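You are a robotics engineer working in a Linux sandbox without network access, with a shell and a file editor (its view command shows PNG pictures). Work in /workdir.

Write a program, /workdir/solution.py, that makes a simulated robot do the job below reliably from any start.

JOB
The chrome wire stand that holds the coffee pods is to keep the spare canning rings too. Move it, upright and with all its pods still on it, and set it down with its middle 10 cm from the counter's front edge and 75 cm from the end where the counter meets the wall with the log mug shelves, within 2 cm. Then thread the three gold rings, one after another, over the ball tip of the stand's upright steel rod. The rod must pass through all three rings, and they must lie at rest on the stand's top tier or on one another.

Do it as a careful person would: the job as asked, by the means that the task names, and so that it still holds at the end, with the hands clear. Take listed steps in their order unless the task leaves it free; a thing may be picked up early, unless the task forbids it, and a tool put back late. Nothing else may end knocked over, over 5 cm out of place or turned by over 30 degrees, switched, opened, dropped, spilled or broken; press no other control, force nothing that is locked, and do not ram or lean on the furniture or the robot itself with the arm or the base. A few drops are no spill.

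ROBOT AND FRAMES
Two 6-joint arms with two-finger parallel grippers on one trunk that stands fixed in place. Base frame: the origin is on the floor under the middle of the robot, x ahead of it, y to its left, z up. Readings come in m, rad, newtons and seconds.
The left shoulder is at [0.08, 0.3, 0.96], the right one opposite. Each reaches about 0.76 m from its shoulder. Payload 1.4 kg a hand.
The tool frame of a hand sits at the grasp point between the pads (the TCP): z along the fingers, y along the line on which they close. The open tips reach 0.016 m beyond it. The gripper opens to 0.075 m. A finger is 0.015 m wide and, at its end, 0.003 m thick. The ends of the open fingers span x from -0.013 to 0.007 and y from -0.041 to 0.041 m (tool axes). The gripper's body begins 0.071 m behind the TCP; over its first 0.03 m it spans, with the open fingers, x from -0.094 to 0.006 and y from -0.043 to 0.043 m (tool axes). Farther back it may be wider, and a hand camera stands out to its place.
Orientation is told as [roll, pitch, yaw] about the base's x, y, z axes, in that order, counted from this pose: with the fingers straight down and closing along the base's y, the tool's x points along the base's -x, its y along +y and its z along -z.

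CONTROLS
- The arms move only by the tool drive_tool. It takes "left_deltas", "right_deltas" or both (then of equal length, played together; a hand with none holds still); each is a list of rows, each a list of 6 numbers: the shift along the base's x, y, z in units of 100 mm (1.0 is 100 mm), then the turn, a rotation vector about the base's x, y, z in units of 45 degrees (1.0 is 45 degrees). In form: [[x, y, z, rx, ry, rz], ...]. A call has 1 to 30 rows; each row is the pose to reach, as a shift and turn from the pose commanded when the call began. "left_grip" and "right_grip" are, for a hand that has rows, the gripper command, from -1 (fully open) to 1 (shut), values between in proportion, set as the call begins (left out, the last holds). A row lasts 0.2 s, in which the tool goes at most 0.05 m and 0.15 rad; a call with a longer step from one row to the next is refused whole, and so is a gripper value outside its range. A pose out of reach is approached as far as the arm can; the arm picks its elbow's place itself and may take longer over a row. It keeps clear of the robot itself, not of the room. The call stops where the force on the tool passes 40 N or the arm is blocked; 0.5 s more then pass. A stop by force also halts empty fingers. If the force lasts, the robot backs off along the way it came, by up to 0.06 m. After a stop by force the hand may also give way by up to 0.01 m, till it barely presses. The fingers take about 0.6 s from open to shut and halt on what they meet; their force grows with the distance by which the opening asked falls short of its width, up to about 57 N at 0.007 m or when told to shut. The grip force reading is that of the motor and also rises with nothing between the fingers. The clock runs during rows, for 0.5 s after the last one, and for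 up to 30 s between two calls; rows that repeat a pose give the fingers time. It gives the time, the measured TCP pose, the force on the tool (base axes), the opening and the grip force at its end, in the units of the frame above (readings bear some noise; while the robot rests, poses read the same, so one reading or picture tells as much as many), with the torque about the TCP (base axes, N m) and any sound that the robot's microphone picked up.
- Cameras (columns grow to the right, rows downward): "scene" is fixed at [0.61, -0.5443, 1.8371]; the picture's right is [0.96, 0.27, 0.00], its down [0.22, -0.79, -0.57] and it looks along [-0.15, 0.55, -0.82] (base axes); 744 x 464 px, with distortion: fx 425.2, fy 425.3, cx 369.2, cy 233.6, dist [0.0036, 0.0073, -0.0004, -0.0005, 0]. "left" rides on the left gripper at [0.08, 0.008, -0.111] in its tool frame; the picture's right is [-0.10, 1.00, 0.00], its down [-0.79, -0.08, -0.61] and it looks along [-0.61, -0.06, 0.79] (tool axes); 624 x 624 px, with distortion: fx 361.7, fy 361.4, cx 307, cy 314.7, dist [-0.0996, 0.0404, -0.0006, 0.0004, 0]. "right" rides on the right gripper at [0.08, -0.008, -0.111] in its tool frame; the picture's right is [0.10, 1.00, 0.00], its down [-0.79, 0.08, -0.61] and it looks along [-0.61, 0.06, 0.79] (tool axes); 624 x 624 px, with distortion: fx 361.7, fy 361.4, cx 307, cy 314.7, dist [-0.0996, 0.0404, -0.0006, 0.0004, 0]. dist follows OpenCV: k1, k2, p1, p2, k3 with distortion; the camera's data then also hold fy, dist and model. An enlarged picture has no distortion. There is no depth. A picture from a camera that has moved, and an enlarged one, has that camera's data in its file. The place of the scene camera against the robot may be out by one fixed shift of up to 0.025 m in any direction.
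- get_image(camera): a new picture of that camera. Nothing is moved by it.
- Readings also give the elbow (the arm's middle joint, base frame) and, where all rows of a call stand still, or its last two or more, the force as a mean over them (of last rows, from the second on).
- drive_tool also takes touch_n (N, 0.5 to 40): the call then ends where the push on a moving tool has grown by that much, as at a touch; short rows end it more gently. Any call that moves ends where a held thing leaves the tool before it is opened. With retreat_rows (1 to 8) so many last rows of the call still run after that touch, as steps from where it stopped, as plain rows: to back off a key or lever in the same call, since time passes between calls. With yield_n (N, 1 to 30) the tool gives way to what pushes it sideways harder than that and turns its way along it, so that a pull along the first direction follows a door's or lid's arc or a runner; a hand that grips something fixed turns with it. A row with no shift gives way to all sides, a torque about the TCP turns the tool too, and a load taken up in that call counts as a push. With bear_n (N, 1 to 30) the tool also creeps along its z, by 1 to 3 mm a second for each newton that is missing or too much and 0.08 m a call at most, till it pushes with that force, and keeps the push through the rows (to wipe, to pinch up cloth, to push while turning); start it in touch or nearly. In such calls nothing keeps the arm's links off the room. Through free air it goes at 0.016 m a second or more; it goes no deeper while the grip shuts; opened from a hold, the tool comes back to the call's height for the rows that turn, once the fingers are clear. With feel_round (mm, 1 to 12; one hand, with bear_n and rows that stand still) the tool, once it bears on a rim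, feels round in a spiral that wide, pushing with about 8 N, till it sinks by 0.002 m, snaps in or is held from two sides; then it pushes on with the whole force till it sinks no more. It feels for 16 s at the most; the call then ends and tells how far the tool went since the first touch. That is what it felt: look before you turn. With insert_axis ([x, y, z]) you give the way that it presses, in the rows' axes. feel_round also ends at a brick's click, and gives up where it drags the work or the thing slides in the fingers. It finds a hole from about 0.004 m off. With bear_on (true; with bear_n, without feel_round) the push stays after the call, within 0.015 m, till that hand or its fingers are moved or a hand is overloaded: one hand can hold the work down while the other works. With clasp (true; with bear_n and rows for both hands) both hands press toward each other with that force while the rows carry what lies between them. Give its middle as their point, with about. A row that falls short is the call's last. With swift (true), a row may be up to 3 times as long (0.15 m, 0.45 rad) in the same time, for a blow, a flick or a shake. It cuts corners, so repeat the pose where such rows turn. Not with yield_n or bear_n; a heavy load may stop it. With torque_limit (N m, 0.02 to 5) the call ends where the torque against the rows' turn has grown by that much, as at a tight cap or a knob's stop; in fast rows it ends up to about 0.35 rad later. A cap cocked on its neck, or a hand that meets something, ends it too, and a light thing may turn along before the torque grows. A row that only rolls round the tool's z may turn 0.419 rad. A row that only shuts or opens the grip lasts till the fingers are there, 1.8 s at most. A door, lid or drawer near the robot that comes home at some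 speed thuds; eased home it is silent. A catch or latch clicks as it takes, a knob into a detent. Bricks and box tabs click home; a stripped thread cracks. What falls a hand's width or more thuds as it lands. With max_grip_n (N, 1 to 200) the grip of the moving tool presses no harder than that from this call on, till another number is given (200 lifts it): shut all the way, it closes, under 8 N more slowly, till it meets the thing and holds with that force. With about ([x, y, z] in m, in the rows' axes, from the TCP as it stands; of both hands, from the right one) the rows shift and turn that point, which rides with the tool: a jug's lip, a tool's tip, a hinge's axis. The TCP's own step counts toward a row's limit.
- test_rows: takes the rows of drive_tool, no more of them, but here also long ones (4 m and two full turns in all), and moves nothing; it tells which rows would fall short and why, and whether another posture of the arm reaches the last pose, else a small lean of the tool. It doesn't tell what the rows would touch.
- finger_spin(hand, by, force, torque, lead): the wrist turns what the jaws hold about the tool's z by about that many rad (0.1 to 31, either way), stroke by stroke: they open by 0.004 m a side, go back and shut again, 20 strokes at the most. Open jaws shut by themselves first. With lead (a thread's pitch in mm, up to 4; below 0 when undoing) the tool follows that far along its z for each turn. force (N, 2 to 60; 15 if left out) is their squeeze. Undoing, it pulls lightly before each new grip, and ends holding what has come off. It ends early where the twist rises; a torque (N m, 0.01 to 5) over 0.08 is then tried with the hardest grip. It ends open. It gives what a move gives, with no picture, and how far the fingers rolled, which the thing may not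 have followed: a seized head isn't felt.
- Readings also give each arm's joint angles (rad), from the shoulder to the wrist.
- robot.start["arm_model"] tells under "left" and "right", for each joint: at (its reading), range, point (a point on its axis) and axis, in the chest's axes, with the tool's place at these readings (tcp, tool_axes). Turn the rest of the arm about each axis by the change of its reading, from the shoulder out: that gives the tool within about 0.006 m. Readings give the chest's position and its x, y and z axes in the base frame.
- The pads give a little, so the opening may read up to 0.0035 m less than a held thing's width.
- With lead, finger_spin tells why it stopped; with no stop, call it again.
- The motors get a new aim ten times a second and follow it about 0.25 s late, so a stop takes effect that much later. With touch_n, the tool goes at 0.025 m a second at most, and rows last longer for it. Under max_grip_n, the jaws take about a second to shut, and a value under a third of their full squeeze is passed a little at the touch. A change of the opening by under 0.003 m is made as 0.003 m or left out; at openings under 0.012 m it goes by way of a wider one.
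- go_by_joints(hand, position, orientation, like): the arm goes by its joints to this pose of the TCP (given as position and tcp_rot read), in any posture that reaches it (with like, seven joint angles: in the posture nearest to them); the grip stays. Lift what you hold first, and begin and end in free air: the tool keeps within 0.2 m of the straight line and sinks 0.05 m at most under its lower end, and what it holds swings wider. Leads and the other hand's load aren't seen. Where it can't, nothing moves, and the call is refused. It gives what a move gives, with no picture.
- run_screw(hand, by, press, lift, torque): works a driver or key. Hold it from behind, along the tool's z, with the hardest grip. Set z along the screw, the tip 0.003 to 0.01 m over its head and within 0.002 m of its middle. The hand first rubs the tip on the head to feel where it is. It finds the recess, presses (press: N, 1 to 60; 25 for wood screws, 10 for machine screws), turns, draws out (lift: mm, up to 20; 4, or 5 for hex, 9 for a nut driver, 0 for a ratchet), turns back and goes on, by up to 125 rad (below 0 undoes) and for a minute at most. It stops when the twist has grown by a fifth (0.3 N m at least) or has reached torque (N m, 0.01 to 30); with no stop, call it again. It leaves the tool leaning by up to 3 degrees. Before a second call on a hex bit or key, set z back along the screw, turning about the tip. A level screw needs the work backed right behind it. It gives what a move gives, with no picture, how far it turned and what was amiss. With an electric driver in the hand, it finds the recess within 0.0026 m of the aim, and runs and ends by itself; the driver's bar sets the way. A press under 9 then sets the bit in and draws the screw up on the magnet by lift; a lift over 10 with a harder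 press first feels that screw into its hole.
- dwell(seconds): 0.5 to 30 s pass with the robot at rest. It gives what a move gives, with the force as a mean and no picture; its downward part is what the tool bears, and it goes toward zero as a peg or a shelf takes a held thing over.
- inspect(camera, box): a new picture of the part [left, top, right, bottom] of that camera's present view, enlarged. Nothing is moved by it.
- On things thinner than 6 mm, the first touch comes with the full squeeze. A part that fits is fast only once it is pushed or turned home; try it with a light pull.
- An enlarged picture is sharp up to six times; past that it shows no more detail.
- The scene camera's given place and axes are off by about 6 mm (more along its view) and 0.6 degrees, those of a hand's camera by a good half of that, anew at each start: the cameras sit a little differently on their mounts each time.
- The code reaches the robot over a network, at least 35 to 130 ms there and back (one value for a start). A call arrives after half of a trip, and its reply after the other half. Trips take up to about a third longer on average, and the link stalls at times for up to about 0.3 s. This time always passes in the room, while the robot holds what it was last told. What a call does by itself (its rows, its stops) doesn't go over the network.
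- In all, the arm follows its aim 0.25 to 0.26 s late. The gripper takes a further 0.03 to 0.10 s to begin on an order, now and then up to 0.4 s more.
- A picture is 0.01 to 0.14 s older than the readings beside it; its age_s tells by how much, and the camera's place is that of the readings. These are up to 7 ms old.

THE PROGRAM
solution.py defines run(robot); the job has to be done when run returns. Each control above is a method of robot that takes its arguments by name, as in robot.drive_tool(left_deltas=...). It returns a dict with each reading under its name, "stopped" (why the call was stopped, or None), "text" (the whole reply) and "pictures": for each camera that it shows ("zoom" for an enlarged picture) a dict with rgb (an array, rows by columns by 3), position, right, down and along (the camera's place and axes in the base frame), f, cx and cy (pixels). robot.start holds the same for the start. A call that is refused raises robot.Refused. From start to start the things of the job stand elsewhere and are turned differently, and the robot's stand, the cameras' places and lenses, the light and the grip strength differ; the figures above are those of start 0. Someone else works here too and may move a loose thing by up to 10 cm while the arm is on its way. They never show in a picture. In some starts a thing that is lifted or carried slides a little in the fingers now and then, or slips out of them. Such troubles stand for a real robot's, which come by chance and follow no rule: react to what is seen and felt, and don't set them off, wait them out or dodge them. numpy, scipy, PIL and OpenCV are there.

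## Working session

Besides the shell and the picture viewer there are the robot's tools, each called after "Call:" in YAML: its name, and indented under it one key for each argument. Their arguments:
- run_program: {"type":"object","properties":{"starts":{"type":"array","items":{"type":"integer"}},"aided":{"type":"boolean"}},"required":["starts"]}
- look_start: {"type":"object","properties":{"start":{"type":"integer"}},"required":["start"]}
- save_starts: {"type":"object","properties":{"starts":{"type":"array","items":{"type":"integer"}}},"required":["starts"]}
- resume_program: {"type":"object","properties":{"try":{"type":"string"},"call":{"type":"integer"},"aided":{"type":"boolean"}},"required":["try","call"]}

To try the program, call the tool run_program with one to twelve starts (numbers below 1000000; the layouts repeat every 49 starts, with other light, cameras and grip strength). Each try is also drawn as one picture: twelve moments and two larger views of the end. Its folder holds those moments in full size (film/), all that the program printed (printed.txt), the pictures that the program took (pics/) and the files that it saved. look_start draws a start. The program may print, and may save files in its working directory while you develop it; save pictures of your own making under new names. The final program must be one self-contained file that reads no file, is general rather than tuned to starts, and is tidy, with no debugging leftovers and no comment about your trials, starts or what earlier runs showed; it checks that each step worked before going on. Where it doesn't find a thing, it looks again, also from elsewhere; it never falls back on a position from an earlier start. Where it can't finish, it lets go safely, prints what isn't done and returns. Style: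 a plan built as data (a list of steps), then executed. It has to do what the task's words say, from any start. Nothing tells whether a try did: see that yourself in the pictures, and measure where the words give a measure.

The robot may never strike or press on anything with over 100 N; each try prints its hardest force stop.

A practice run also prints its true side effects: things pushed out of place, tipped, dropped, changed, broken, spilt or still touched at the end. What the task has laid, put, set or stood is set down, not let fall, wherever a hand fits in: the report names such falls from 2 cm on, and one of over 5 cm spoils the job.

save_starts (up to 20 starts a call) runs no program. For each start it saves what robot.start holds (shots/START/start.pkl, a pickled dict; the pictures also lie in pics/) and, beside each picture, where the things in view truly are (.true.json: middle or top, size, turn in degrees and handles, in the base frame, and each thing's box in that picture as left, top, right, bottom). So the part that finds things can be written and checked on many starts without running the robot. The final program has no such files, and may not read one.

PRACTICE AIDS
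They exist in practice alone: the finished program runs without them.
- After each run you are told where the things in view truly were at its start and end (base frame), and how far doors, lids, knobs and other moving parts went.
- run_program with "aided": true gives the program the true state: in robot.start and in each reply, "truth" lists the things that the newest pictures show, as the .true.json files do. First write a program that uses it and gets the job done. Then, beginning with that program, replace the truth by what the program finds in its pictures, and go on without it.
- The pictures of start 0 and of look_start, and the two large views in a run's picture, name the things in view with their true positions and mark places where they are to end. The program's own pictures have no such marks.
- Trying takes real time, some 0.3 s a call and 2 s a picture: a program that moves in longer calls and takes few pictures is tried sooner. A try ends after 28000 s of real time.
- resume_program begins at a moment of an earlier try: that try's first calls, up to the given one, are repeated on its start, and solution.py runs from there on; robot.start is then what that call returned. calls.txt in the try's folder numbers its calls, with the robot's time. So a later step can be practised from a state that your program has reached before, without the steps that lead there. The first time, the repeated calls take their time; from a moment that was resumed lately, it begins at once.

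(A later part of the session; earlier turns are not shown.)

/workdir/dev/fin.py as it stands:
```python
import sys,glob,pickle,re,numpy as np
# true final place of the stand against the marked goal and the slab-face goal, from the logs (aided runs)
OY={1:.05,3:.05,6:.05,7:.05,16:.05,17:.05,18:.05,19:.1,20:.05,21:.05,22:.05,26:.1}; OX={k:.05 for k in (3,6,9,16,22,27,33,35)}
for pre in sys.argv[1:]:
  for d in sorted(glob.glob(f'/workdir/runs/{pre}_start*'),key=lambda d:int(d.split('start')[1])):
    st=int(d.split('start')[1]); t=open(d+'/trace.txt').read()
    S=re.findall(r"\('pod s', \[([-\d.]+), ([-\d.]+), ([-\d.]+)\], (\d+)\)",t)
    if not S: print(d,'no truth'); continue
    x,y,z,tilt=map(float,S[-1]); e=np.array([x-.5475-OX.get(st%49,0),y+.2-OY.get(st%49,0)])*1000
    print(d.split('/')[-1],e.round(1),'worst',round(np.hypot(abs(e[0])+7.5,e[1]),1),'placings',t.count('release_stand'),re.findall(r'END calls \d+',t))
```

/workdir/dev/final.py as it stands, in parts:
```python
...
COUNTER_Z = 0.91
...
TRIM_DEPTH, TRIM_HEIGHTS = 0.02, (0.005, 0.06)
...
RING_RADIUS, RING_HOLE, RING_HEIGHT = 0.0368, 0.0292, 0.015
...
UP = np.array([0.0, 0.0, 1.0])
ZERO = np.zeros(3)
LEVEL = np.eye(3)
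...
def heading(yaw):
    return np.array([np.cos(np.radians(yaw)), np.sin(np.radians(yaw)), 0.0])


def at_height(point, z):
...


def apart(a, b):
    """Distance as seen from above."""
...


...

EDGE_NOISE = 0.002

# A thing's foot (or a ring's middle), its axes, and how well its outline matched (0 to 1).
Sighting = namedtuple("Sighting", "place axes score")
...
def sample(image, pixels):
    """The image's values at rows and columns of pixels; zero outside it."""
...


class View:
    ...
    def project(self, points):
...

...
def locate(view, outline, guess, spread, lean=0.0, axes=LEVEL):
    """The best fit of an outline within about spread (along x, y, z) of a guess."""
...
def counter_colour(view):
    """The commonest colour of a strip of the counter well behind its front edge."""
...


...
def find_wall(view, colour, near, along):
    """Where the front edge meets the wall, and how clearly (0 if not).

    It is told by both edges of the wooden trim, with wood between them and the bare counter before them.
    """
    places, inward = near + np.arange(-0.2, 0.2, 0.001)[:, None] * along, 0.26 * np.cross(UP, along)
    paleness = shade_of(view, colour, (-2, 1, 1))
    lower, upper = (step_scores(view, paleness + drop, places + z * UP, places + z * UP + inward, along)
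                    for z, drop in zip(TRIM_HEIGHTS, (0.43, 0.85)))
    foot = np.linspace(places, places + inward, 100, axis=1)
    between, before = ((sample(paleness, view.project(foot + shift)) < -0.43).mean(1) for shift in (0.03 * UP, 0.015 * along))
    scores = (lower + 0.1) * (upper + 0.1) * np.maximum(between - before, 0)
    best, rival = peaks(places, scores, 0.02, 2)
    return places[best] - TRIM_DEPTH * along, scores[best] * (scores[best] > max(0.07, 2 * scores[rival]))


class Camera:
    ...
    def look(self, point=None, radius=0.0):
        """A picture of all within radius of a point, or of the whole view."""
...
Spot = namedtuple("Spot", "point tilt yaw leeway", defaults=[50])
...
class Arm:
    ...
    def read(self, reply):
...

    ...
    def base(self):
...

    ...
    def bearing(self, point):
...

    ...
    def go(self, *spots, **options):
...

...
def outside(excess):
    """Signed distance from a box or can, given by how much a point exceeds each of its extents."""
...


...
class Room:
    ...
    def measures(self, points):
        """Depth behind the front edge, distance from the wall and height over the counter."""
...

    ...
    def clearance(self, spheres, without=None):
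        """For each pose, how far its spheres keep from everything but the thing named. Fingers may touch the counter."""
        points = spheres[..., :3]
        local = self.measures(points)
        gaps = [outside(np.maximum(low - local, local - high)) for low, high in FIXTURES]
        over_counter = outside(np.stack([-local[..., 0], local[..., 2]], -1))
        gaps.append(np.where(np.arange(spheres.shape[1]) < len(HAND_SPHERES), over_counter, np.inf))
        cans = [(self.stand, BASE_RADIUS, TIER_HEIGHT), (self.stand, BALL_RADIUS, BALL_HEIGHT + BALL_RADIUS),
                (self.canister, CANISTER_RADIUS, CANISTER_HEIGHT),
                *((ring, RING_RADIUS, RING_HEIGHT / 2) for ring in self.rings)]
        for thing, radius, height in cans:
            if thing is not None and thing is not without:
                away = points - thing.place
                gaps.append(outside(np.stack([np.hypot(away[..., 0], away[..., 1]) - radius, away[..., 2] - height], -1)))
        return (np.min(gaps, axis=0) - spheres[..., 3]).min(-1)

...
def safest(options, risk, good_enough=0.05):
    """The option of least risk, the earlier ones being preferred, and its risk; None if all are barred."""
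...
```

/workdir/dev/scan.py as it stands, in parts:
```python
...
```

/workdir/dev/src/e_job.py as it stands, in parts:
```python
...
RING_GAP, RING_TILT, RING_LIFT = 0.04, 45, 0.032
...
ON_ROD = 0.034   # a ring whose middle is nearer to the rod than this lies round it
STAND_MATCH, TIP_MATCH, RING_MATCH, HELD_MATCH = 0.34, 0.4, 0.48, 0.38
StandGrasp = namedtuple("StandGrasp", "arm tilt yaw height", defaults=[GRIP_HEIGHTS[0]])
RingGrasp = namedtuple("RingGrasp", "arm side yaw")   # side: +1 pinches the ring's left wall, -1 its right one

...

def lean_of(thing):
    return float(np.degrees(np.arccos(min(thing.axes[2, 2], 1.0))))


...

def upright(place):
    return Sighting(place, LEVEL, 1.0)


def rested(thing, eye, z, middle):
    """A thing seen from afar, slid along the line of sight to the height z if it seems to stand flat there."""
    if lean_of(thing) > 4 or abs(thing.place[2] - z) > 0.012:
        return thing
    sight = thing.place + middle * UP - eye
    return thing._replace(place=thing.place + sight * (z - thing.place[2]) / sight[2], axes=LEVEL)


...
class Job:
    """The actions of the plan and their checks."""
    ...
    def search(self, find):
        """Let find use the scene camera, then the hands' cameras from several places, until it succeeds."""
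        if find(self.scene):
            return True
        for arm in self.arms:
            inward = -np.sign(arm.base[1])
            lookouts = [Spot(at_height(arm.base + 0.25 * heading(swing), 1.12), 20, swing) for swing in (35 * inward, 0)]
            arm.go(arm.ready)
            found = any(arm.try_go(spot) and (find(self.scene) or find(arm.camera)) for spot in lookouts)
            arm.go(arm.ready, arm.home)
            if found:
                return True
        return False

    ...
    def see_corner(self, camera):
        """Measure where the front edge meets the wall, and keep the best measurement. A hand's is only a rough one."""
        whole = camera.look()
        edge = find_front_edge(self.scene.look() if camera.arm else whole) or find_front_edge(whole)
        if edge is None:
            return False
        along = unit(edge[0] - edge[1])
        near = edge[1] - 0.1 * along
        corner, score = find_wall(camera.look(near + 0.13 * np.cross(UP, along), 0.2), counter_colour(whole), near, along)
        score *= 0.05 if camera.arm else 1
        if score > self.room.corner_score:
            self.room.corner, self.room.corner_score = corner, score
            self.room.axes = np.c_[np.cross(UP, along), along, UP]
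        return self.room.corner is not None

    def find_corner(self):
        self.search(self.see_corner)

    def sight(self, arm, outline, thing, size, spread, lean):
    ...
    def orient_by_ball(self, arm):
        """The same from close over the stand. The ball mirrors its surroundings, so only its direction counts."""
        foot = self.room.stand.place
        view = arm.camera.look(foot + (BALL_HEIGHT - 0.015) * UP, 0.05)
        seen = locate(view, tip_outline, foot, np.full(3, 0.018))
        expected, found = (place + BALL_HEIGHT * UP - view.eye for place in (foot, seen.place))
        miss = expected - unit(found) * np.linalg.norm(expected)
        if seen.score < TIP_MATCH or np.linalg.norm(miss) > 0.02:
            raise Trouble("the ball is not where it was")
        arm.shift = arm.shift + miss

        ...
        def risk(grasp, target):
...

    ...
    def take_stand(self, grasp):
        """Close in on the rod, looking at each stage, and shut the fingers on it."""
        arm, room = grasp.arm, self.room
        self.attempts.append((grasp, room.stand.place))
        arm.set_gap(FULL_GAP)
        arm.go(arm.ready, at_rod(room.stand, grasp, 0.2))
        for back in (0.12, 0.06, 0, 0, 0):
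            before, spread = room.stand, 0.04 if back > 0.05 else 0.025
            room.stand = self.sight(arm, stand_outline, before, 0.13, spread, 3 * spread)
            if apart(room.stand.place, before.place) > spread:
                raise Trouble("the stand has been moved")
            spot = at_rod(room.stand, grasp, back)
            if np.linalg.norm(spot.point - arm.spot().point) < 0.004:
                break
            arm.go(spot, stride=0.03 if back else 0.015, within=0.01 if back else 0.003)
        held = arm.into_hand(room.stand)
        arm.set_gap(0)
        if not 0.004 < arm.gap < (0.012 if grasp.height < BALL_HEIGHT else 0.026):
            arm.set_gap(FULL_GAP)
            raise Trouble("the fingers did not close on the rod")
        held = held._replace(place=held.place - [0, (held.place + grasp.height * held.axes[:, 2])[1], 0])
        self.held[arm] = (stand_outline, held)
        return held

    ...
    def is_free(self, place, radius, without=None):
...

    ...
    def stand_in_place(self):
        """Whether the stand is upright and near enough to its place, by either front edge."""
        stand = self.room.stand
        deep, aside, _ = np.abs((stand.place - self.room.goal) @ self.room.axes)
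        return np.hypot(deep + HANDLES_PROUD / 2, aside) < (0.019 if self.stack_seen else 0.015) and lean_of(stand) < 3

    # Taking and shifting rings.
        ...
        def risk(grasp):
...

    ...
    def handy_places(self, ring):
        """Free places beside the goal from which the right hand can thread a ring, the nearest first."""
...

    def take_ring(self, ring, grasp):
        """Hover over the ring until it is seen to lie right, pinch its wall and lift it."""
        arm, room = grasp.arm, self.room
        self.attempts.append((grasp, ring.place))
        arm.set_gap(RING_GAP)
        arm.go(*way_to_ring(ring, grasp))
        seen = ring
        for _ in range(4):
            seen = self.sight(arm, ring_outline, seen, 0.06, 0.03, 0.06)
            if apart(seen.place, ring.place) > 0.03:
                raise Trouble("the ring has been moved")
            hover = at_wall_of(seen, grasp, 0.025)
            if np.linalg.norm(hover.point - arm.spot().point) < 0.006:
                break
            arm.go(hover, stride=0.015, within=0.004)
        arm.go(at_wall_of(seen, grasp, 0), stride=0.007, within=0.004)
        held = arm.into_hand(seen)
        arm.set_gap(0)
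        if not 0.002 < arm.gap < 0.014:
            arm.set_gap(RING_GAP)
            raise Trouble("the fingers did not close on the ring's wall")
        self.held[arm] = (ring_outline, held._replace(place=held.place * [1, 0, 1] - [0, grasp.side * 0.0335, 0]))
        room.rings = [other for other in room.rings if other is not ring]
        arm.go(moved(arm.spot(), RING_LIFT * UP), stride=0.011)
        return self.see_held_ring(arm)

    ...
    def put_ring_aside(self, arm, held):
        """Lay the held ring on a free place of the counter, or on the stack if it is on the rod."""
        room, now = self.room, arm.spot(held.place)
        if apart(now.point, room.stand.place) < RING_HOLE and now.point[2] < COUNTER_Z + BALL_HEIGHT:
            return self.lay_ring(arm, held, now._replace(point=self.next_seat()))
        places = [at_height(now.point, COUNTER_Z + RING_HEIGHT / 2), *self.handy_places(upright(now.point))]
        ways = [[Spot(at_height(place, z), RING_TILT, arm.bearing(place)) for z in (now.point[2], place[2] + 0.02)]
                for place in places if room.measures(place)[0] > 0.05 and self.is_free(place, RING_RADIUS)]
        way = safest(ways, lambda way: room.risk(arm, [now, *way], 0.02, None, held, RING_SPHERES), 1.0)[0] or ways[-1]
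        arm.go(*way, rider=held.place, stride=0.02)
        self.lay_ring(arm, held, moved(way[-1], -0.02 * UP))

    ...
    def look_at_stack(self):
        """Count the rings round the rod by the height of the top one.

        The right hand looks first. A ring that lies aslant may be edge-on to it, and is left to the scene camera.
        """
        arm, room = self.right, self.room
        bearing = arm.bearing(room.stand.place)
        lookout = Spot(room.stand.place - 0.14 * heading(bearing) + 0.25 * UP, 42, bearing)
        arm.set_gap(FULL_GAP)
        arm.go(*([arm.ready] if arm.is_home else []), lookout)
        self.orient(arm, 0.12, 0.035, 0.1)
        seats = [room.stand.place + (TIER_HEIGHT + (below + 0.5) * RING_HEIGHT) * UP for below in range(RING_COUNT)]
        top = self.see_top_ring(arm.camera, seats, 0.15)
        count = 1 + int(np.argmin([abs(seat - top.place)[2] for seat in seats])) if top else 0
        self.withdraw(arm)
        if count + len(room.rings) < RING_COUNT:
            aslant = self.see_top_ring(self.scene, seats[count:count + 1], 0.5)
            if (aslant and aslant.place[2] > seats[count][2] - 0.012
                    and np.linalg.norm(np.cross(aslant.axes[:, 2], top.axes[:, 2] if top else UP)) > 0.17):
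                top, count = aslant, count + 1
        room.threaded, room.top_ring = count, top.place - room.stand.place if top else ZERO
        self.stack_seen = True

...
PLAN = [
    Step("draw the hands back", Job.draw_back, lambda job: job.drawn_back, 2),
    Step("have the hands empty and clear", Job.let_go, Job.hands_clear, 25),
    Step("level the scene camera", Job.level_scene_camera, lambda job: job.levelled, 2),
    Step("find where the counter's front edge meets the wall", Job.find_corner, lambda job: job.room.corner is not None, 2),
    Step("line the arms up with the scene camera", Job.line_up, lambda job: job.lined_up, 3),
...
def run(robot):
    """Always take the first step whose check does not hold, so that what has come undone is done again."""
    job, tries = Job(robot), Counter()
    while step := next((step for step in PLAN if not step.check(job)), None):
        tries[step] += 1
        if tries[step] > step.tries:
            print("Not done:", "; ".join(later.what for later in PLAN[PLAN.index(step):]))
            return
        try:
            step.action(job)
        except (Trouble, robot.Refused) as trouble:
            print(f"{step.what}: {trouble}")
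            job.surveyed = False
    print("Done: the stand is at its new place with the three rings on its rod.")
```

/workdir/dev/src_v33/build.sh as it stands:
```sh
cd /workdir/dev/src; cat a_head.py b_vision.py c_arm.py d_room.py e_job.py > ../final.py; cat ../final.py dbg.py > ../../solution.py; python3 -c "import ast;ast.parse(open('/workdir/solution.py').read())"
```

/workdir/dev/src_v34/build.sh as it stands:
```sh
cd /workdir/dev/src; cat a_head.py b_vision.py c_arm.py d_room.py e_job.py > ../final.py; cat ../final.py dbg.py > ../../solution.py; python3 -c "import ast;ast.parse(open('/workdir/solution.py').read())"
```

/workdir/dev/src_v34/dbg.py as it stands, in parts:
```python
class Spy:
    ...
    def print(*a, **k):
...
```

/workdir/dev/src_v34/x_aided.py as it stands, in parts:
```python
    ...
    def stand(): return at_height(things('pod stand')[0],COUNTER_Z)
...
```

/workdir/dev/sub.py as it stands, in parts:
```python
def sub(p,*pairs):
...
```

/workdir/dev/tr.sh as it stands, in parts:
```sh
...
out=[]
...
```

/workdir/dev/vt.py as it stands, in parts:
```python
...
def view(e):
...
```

```bash
cd /workdir; python3 dev/fin.py 035; python3 dev/scan.py 035; for s in 58 51 55 54; do echo == $s; sh dev/tr.sh 035_start$s | grep -B2 '!!! thread' | cut -c1-330; done; grep -n -B14 -A3 'ball is not' runs/035_start54/trace.txt | cut -c1-200
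```

```text
035_start51 [0.5 2. ] worst 8.2 placings 1 ['END calls 212']
035_start53 [-4.5  7. ] worst 13.9 placings 1 ['END calls 204']
035_start54 [-1.5  6. ] worst 10.8 placings 2 ['END calls 275']
035_start55 [1.5 0. ] worst 9.0 placings 1 ['END calls 231']
035_start56 [-0.5  1. ] worst 8.1 placings 1 ['END calls 207']
035_start57 [-2.5 -1. ] worst 10.0 placings 1 ['END calls 220']
035_start58 [ 0.5 -2. ] worst 8.2 placings 2 ['END calls 245']
035_start59 [-3.5 -1. ] worst 11.0 placings 1 ['END calls 212']
035_start60 [-1.5  3. ] worst 9.5 placings 1 ['END calls 206']
035_start61 [1.5 2. ] worst 9.2 placings 1 ['END calls 206']
035_start62 [-2.5 -1. ] worst 10.0 placings 1 ['END calls 201']
035_start84 [0.5 8. ] worst 11.3 placings 2 ['END calls 299']
035_start51 tilt S1 R11 !!! thread ring 3: the right hand does not see the thing where it was
035_start53 tilt S4 R11 21_stand<carry 0.56 [7, -11, 1]
035_start54 tilt S1 R11 22_stand<carry 0.55 [-7, -19, 1] | 40_stand<carry 0.52 [8, -21, -2] | !!! thread ring 1: the right hand does not see the thing where it was | !!! thread ring 1: the ball is not where it was
035_start55 tilt S1 R19 !!! thread ring 3: the right hand does not see the thing where it was
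035_start56 tilt S4 R12 !!! thread ring 2: the ring has been moved
035_start57 tilt S1 R11 
035_start58 tilt S1 R17 !!! thread ring 2: the right hand does not see the thing where it was
035_start59 tilt S2 R9 21_stand<carry 0.56 [19, -17, -1]
035_start60 tilt S1 R10 
035_start61 tilt S2 R12 
035_start62 tilt S1 R10 
035_start84 tilt S2 R19 21_stand<carry 0.61 [10, -12, 1] | 48_stand<carry 0.56 [18, -13, 4]
== 58
[168] t=191.1 take_ring r n=22 [599 9 980] t48 y30 g39.5 F[-8 -4 -3] m6/1 
[169] PIC 70 right sight<take_ring [(R[0.618, -0.079, 0.917], 0)] | ring_ 0.00 [639 -21 918] d[0 0 0] lean[0. 0.] err[21 58 0] | ring_ 0.52 [634 -79 910] d[-5 -57 -8] lean[12.9 -1.8] err[16 0 -7]
!!! thread ring 2: the right hand does not see the thing where it was
== 51
[168] t=192.7 take_ring r n=27 [507 155 978] t49 y46 g39.6 F[-7 -8 -2] m7/1 
[169] PIC 74 right sight<take_ring [(R[0.517, 0.066, 0.917], 0)] | ring_ 0.42 [545 84 906] d[12 -43 -12] lean[4.3 8.1] err[28 18 -11] | ring_ 0.00 [533 126 918] d[0 0 0] lean[0. 0.] err[16 60 0]
!!! thread ring 3: the right hand does not see the thing where it was
== 55
[184] t=233.9 take_ring r n=23 [560 63 968] t45 y36 g39.4 F[-6 -5 -1] m6/0 
[185] PIC 79 right sight<take_ring [(R[0.581, -0.025, 0.917], 0)] | ring_ 0.15 [599 6 935] d[13 -27 17] lean[2.7 -2. ] err[18 31 18] | ring_ 0.45 [608 -23 913] d[22 -56 -5] lean[11.1 1.7] err[27 2 -4]
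!!! thread ring 3: the right hand does not see the thing where it was
== 54
[137] t=142.3 take_ring r n=3 [498 -24 952] t46 y31 g40.1 F[5 2 0] m7/1 
[138] PIC 53 right sight<take_ring [(R[0.617, -0.03, 0.917], 0)] | ring_ 0.00 [520 -54 918] d[0 0 0] lean[0. 0.] err[-97 -24 0] | ring_ 0.00 [520 -54 918] d[0 0 0] lean[0. 0.] err[-97 -24 0]
!!! thread ring 1: the right hand does not see the thing where it was
--
[160] PIC 65 right see_held_ring<thread [(R[0.544, -0.215, 1.196], 10)] | ring_ 0.66 [540 -198 1195] d[-2 0 1] lean[-9.3 -0.9] err[-4 17 -1]
[161] PIC 66 right orient_by_ball<thread | tip_o 0.53 [541 -177 909] d[-3 20 -1] lean[0. 0.] err[-4 17 -1]
!!! thread ring 1: the ball is not where it was
210-[152] t=160.6 take_ring r n=5 [600   4 933] t46 y15 g40.1 F[6 3 1] m4/1  
211-[153] t=162.2 take_ring r n=3 [602   5 933] t47 y15 g6.2 F[3 2 1] m4/0  
212-[154] t=163.6 take_ring r n=4 [600   4 965] t47 y15 g6.2 F[2 0 0] m5/0  
213-[155] PIC 62 right see_held_ring<take_ring [('canni', [0.614, -0.031, 0.951], 1)]
214-     ring_ 0.68 [608  -9 952] d[-3  0  2] lean[-0.1  1.3] err[-6 22  1]
215-[156] t=166.2 thread r n=8 [543 -29 960] t46 y29 g6.2 F[6 4 1] m7/1  
216-[157] PIC 63 right see_held_ring<thread [('canni', [0.562, -0.058, 0.947], 1)]
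217-     ring_ 0.69 [558 -38 947] d[-2  0  1] lean[-0.1  1.6] err[-4 20  0]
218-[158] PIC 64 scene stand_has_moved<thread 
219-[159] t=171.9 thread r n=22 [ 532 -185 1208] t56 y14 g6.2 F[-1  1 -2] m6/1  
220-[160] PIC 65 right see_held_ring<thread [('canni', [0.544, -0.215, 1.196], 10)]
221-     ring_ 0.66 [ 540 -198 1195] d[-2  0  1] lean[-9.3 -0.9] err[-4 17 -1]
222-[161] PIC 66 right orient_by_ball<thread 
223-     tip_o 0.53 [ 541 -177  909] d[-3 20 -1] lean[0. 0.] err[-4 17 -1]
224:!!! thread ring 1: the ball is not where it was
225-[162] PIC 67 scene stand_has_moved<let_go 
226-[163] t=179.3 put_ring_aside r n=28 [496  -1 954] t47 y31 g6.2 F[1 0 2] m10/1  
227-[164] t=181.3 lay_ring r n=7 [497   0 931] t47 y31 g6.2 F[1 0 2] m9/1  
```

```bash
cd /workdir; cat runs/0[1-3]*/printed.txt | grep -v '^Done' | sed 's/ring [0-9]/ring N/' | cut -c1-110 | sort | uniq -c | sort -rn | head -40; grep -l 'left the tool' runs/*/trace.txt | while read f; do echo $f $(grep -h 'left the tool' $f | cut -c1-70| head -2); done; ls runs | wc -l
```

```text
     31 set the stand down at its new place: the right arm was stopped on its way
     25 thread ring N: the right hand does not see the thing where it was
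     17 set the stand down at its new place: there is no clear way for the stand
     13 thread ring N: no loose ring is to be seen
     12 letting go: the right arm was stopped on its way
      9 thread ring N: the ring is not to be seen in the hand
      8 thread ring N: the ring has been moved
      8 thread ring N: the right arm was stopped on its way
      8 set the stand down at its new place: the thing before the left hand does not lie as it did
      7 set the stand down at its new place: the thing before the right hand does not lie as it did
      6 set the stand down at its new place: the left arm was stopped on its way
      5 Not done: set the stand down at its new place; look at the rod from close by; thread ring N; thread ring 2; th
      4 outback BLOCK
      3 thread ring N: the ring has not gone down over the rod
      3 Not done: thread ring N; thread ring 3
      2 yaw6hold BLOCK
      2 side30hold BLOCK
      2 Traceback (most recent call last):
      2   File "<frozen runpy>", line 88, in _run_code
      2   File "<frozen runpy>", line 203, in _run_module_as_main
      1 zero ok moved [0.1 0.  0.1] turn [ 0.  -0.  -0.1] miss 58/9.6 F [-3.6, -1.3, -7.7] T [0.01, -0.14, 0.0]
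      1 zero ok moved [0. 0. 0.] turn [ 0.  -0.  -0.1] miss 58/9.6 F [-3.7, -0.5, -7.1] T [-0.02, -0.13, 0.02]
      1 zero ok moved [0.  0.  0.1] turn [ 0.  -0.   0.1] miss 58/9.6 F [-4.3, -0.4, -7.4] T [-0.02, -0.11, 0.02]
      1 zero ok moved [-0.3  0.5  0. ] turn [-0.1  0.1  0.1] miss 58/9.6 F [-3.7, -1.1, -6.8] T [-0.01, -0.13, 0.0]
      1 yaw6hold ok moved [-4.4 -0.3  5.8] turn [1.1 0.  5.5] miss 54/9.4 F [-5.0, -0.5, -6.9] T [-0.02, -0.05, -0.04]
      1 yaw6hold ok moved [-4.1 -0.8  7.9] turn [ 1.3 -0.1  5.9] miss 53/9.3 F [-3.4, 0.2, -5.3] T [-0.08, -0.03, -0.0
      1 tiny ok moved [0. 0. 0.] turn [ 0.1  0.  -0. ] miss 58/9.6 F [-3.3, -0.9, -7.1] T [-0.02, -0.12, 0.0]
      1 tiny ok moved [0. 0. 0.] turn [ 0. -0. -0.] miss 58/9.5 F [-3.2, -0.2, -7.3] T [-0.05, -0.13, -0.02]
      1 tiny ok moved [0.  0.  0.1] turn [0. 0. 0.] miss 58/9.6 F [-4.4, -0.3, -6.9] T [-0.03, -0.17, 0.0]
      1 tiny ok moved [0.  0.  0.1] turn [ 0.  -0.   0.1] miss 58/9.5 F [-3.1, -0.3, -7.5] T [-0.04, -0.16, 0.04]
      1 time_s: 35.0
      1 time_s: 1.4
      1 thread ring N: the ball is not where it was
      1 step9 t 123.8 rise 42.0 pitch 2.5 miss 0.0631 10.6 F [-5.8, -1.4, -8.7] None
      1 step8 t 122.9 rise 37.0 pitch 2.5 miss 0.0628 10.6 F [-4.2, -2.1, -7.8] None
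      1 step7 t 122.1 rise 34.0 pitch 2.7 miss 0.0615 10.4 F [-3.0, -1.0, -7.3] None
      1 step6 t 121.3 rise 25.0 pitch 2.0 miss 0.0648 11.1 F [-5.5, -2.1, -8.1] None
      1 step5 t 120.4 rise 22.0 pitch 1.8 miss 0.0626 10.8 F [-8.9, -2.7, -10.0] None
runs/034_start71/trace.txt [47] joints STOP stopped (left hand): the held thing left the tool; th
runs/034_start82/trace.txt [114] joints STOP stopped (right hand): the held thing left the tool;
105
```

```bash
cd /workdir/dev; python3 - <<'E'
from sub import sub
sub('e_job.py',
('''locate(view, tip_outline, foot, np.full(3, 0.018))''','''locate(view, tip_outline, foot, np.full(3, 0.02))'''),
('''np.linalg.norm(miss) > 0.02:''','''np.linalg.norm(miss) > 0.028:'''),
('''        places = [at_height(now.point, COUNTER_Z + RING_HEIGHT / 2), *self.handy_places(upright(now.point))]
        ways = [[Spot(at_height(place, z), RING_TILT, arm.bearing(place)) for z in (now.point[2], place[2] + 0.02)]
                for place in places if room.measures(place)[0] > 0.05 and self.is_free(place, RING_RADIUS)]
''','''        below, taken_from = at_height(now.point, COUNTER_Z + RING_HEIGHT / 2), self.attempts[-1].place
        places = [place for place in (below, *self.handy_places(upright(below)))
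                  if room.measures(place)[0] > 0.05 and self.is_free(place, RING_RADIUS)]
        ways = [[Spot(at_height(place, z), RING_TILT, arm.bearing(place)) for z in (now.point[2], below[2] + 0.02)]
                for place in (*places, taken_from)]
'''),
('''RingGrasp = namedtuple(''','''Attempt = namedtuple("Attempt", "grasp place")
RingGrasp = namedtuple('''),
('''self.attempts.append((grasp, room.stand.place))''','''self.attempts.append(Attempt(grasp, room.stand.place))'''),
('''self.attempts.append((grasp, ring.place))''','''self.attempts.append(Attempt(grasp, ring.place))'''),
('''        stand = self.room.stand
        deep, aside, _ =''','''        stand = self.room.stand
        if stand is None or self.room.corner is None:
            return False
        deep, aside, _ ='''),
('''            print("Not done:", "; ".join(later.what for later in PLAN[PLAN.index(step):]))''',
'''            print("Not done:", "; ".join(step.what for step in PLAN if not step.check(job)))'''),
)
s=open('src/e_job.py').read()
a='Attempt = namedtuple("Attempt", "grasp place")\n'
s=s.replace(a,'')
i=s.index('\n',s.index('RingGrasp = namedtuple('))+1
s=s[:i]+a+s[i:]
open('src/e_job.py','w').write(s)
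E
sh build.sh; python3 - <<'E'
import re,ast
s=open('final.py').read()
t=ast.parse(s)
names=set()
for n in ast.walk(t):
    if isinstance(n,(ast.FunctionDef,ast.ClassDef)): names.add(n.name)
    if isinstance(n,ast.Name) and isinstance(n.ctx,ast.Store): names.add(n.id)
    if isinstance(n,ast.Attribute) and isinstance(n.ctx,ast.Store): names.add(n.attr)
    if isinstance(n,ast.arg): names.add(n.arg)
print([n for n in names if len(re.findall(r'\b'+n+r'\b',s))<2])
for i,l in enumerate(s.split('\n'),1):
    if len(l)>120: print(i,len(l),l)
print(len(s.split('\n')))
E
```

```text
['run']
354 126     between, before = ((sample(paleness, view.project(foot + shift)) < -0.43).mean(1) for shift in (0.03 * UP, 0.015 * along))
590 125         """For each pose of a path, spheres (x, y, z, radius) that cover the hand, its fingers, its cargo and the forearm."""
727 121         """For each pose, how far its spheres keep from everything but the thing named. Fingers may touch the counter."""
739 122                 gaps.append(outside(np.stack([np.hypot(away[..., 0], away[..., 1]) - radius, away[..., 2] - height], -1)))
854 121             lookouts = [Spot(at_height(arm.base + 0.25 * heading(swing), 1.12), 20, swing) for swing in (35 * inward, 0)]
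962 122         corner, score = find_wall(camera.look(near + 0.13 * np.cross(UP, along), 0.2), counter_colour(whole), near, along)
984 121         if np.linalg.norm(np.cross(seen.axes[:, 2], thing.axes[:, 2])) > 0.25 or abs(seen.place - thing.place)[2] > 0.05:
1041 126         way = safest(ways, lambda way: self.room.risk(arm, [now, *way], arm.gap))[0] if self.room.corner is not None else None
1266 125         rises = [Spot(at_height(place, lifted.point[2]), RING_TILT, arm.bearing(place) + 3 * grasp.side) for place in beside]
1297 127         return [place for place in places if self.is_free(place, RING_RADIUS + 0.02, ring) and apart(place, ring.place) > 0.03]
1410 124         return max((seen for seen in fits if seen.score > RING_MATCH and apart(seen.place, self.room.stand.place) < ON_ROD),
1487 124     Step("find where the counter's front edge meets the wall", Job.find_corner, lambda job: job.room.corner is not None, 2),
1512
```

```bash
cd /workdir/dev; python3 - <<'E'
from sub import sub
sub('b_vision.py',('''    between, before = ((sample(paleness, view.project(foot + shift)) < -0.43).mean(1) for shift in (0.03 * UP, 0.015 * along))
    scores = (lower + 0.1) * (upper + 0.1) * np.maximum(between - before, 0)
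''','''    wood_above, wood_before = ((sample(paleness, view.project(foot + shift)) < -TRIM_SHADES[0]).mean(1)
                               for shift in (0.03 * UP, 0.015 * along))
    scores = (lower + 0.1) * (upper + 0.1) * np.maximum(wood_above - wood_before, 0)
'''),('zip(TRIM_HEIGHTS, (0.43, 0.85))','zip(TRIM_HEIGHTS, TRIM_SHADES)'),
('''EDGE_NOISE = 0.002
''','''EDGE_NOISE = 0.002
TRIM_SHADES = (0.43, 0.85)   # how much redder than the counter the picture is at the trim's lower and upper edge
'''))
sub('c_arm.py',('''"""For each pose of a path, spheres (x, y, z, radius) that cover the hand, its fingers, its cargo and the forearm."""''',
'''"""For each pose of a path, spheres that cover the hand, its fingers, its cargo and the forearm."""'''))
sub('d_room.py',('''"""For each pose, how far its spheres keep from everything but the thing named. Fingers may touch the counter."""''',
'''"""For each pose, how far its spheres keep from all but the thing named. Fingers may touch the counter."""'''),
('''                away = points - thing.place
                gaps.append(outside(np.stack([np.hypot(away[..., 0], away[..., 1]) - radius, away[..., 2] - height], -1)))
''','''                x, y, z = np.moveaxis(points - thing.place, -1, 0)
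                gaps.append(outside(np.stack([np.hypot(x, y) - radius, z - height], -1)))
'''))
sub('e_job.py',('''            inward = -np.sign(arm.base[1])
            lookouts = [Spot(at_height(arm.base + 0.25 * heading(swing), 1.12), 20, swing) for swing in (35 * inward, 0)]
''','''            inward = -35 * np.sign(arm.base[1])
            lookouts = [Spot(at_height(arm.base + 0.25 * heading(yaw), 1.12), 20, yaw) for yaw in (inward, 0)]
'''),
('''        corner, score = find_wall(camera.look(near + 0.13 * np.cross(UP, along), 0.2), counter_colour(whole), near, along)
''','''        view = camera.look(near + 0.13 * np.cross(UP, along), 0.2)
        corner, score = find_wall(view, counter_colour(whole), near, along)
'''),
('''        if np.linalg.norm(np.cross(seen.axes[:, 2], thing.axes[:, 2])) > 0.25 or abs(seen.place - thing.place)[2] > 0.05:
''','''        if lean_between(seen, thing) > 14.5 or abs(seen.place - thing.place)[2] > 0.05:
'''),
('''def lean_of(thing):
    return float(np.degrees(np.arccos(min(thing.axes[2, 2], 1.0))))
''','''def upright(place):
    return Sighting(place, LEVEL, 1.0)


def lean_of(thing, against=upright(ZERO)):
    return float(np.degrees(np.arccos(min(thing.axes[:, 2] @ against.axes[:, 2], 1.0))))
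'''),
('''def upright(place):
    return Sighting(place, LEVEL, 1.0)


def rested(''','''def rested('''),
('lean_between(seen, thing)','lean_of(seen, thing)'),
('''            if (aslant and aslant.place[2] > seats[count][2] - 0.012
                    and np.linalg.norm(np.cross(aslant.axes[:, 2], top.axes[:, 2] if top else UP)) > 0.17):
''','''            if aslant and aslant.place[2] > seats[count][2] - 0.012 and lean_of(aslant, top or upright(ZERO)) > 10:
'''),
('''        way = safest(ways, lambda way: self.room.risk(arm, [now, *way], arm.gap))[0] if self.room.corner is not None else None
        arm.go(*(way or ways[0]), load=0)
''','''        way = self.knows_corner() and safest(ways, lambda way: self.room.risk(arm, [now, *way], arm.gap))[0]
        arm.go(*(way or ways[0]), load=0)
'''),
('''        return self.room.corner is not None

    def find_corner(self):
        self.search(self.see_corner)
''','''        return self.knows_corner()

    def find_corner(self):
        self.search(self.see_corner)

    def knows_corner(self):
        return self.room.corner is not None
'''),
('''        if stand is None or self.room.corner is None:''','''        if stand is None or not self.knows_corner():'''),
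('''Job.find_corner, lambda job: job.room.corner is not None, 2)''','''Job.find_corner, Job.knows_corner, 2)'''),
('''        rises = [Spot(at_height(place, lifted.point[2]), RING_TILT, arm.bearing(place) + 3 * grasp.side) for place in beside]
''','''        rises = [Spot(at_height(place, lifted.point[2]), RING_TILT, arm.bearing(place) + 3 * grasp.side)
                 for place in beside]
'''),
('''        return [place for place in places if self.is_free(place, RING_RADIUS + 0.02, ring) and apart(place, ring.place) > 0.03]
''','''        return [place for place in places
                if self.is_free(place, RING_RADIUS + 0.02, ring) and apart(place, ring.place) > 0.03]
'''),
('''        return max((seen for seen in fits if seen.score > RING_MATCH and apart(seen.place, self.room.stand.place) < ON_ROD),
                   key=lambda seen: seen.score, default=None)
''','''        fits = [seen for seen in fits if seen.score > RING_MATCH and apart(seen.place, self.room.stand.place) < ON_ROD]
        return max(fits, key=lambda seen: seen.score, default=None)
'''),
)
E
sh build.sh; awk 'length>120' final.py; python3 -c "import ast;ast.parse(open('/workdir/solution.py').read())"; grep -n "def upright" -A6 final.py; cat t18.py | head -60
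```

```text
806:def upright(place):
807-    return Sighting(place, LEVEL, 1.0)
808-
809-
810-def lean_of(thing, against=upright(ZERO)):
811-    return float(np.degrees(np.arccos(min(thing.axes[:, 2] @ against.axes[:, 2], 1.0))))
812-
from pl import *
rng=np.random.default_rng(0)
for s in range(36):
    err=rng.uniform(-1,1,3)*[.008,.008,0]
    job,off=make(s,err); room=job.room; t=time.time(); out=[]
    for a in job.arms: a.skew=FINGERS_DOWN.T@turn([0,np.radians(3),0])@FINGERS_DOWN; a.shift=np.array([-.005,0,-.012])
    for k in range(3):
        g=job.plan_stand()
        if g is None: out.append('NONE'); break
        held=in_hand_at(at_rod(room.stand,g,0),room.stand)
        way,r=next(w for w in (job.way_with_stand(g,held,tg) for tg in job.stand_targets()) if w[0])
        tg=at_height(way[-1].point,.91); out.append(f"{g.arm.side[0]}{g.tilt} r{r:.1f} {((tg-room.goal)[:2]*1000).round().astype(int)}"); room.stand=upright(tg)
        if apart(tg,room.goal)<.005: break
    t1=time.time()-t
    for k in range(3):
        rings=sorted(room.rings,key=lambda r:apart(r.place,room.stand.place)); ok=None
        for r in rings:
            g,risk=job.plan_threading(r)
            if risk<1.2: ok=r; out.append(f'| {r.place[1]:.2f} s{g.side} r{risk:.1f}'); break
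        if ok is None: ok=rings[0]; out.append(f'| {ok.place[1]:.2f} SHIFT')
        room.rings=[r for r in room.rings if r is not ok]
    print(s,off[:2],*out,f'{t1:.0f}s {time.time()-t:.0f}s',flush=True)
```

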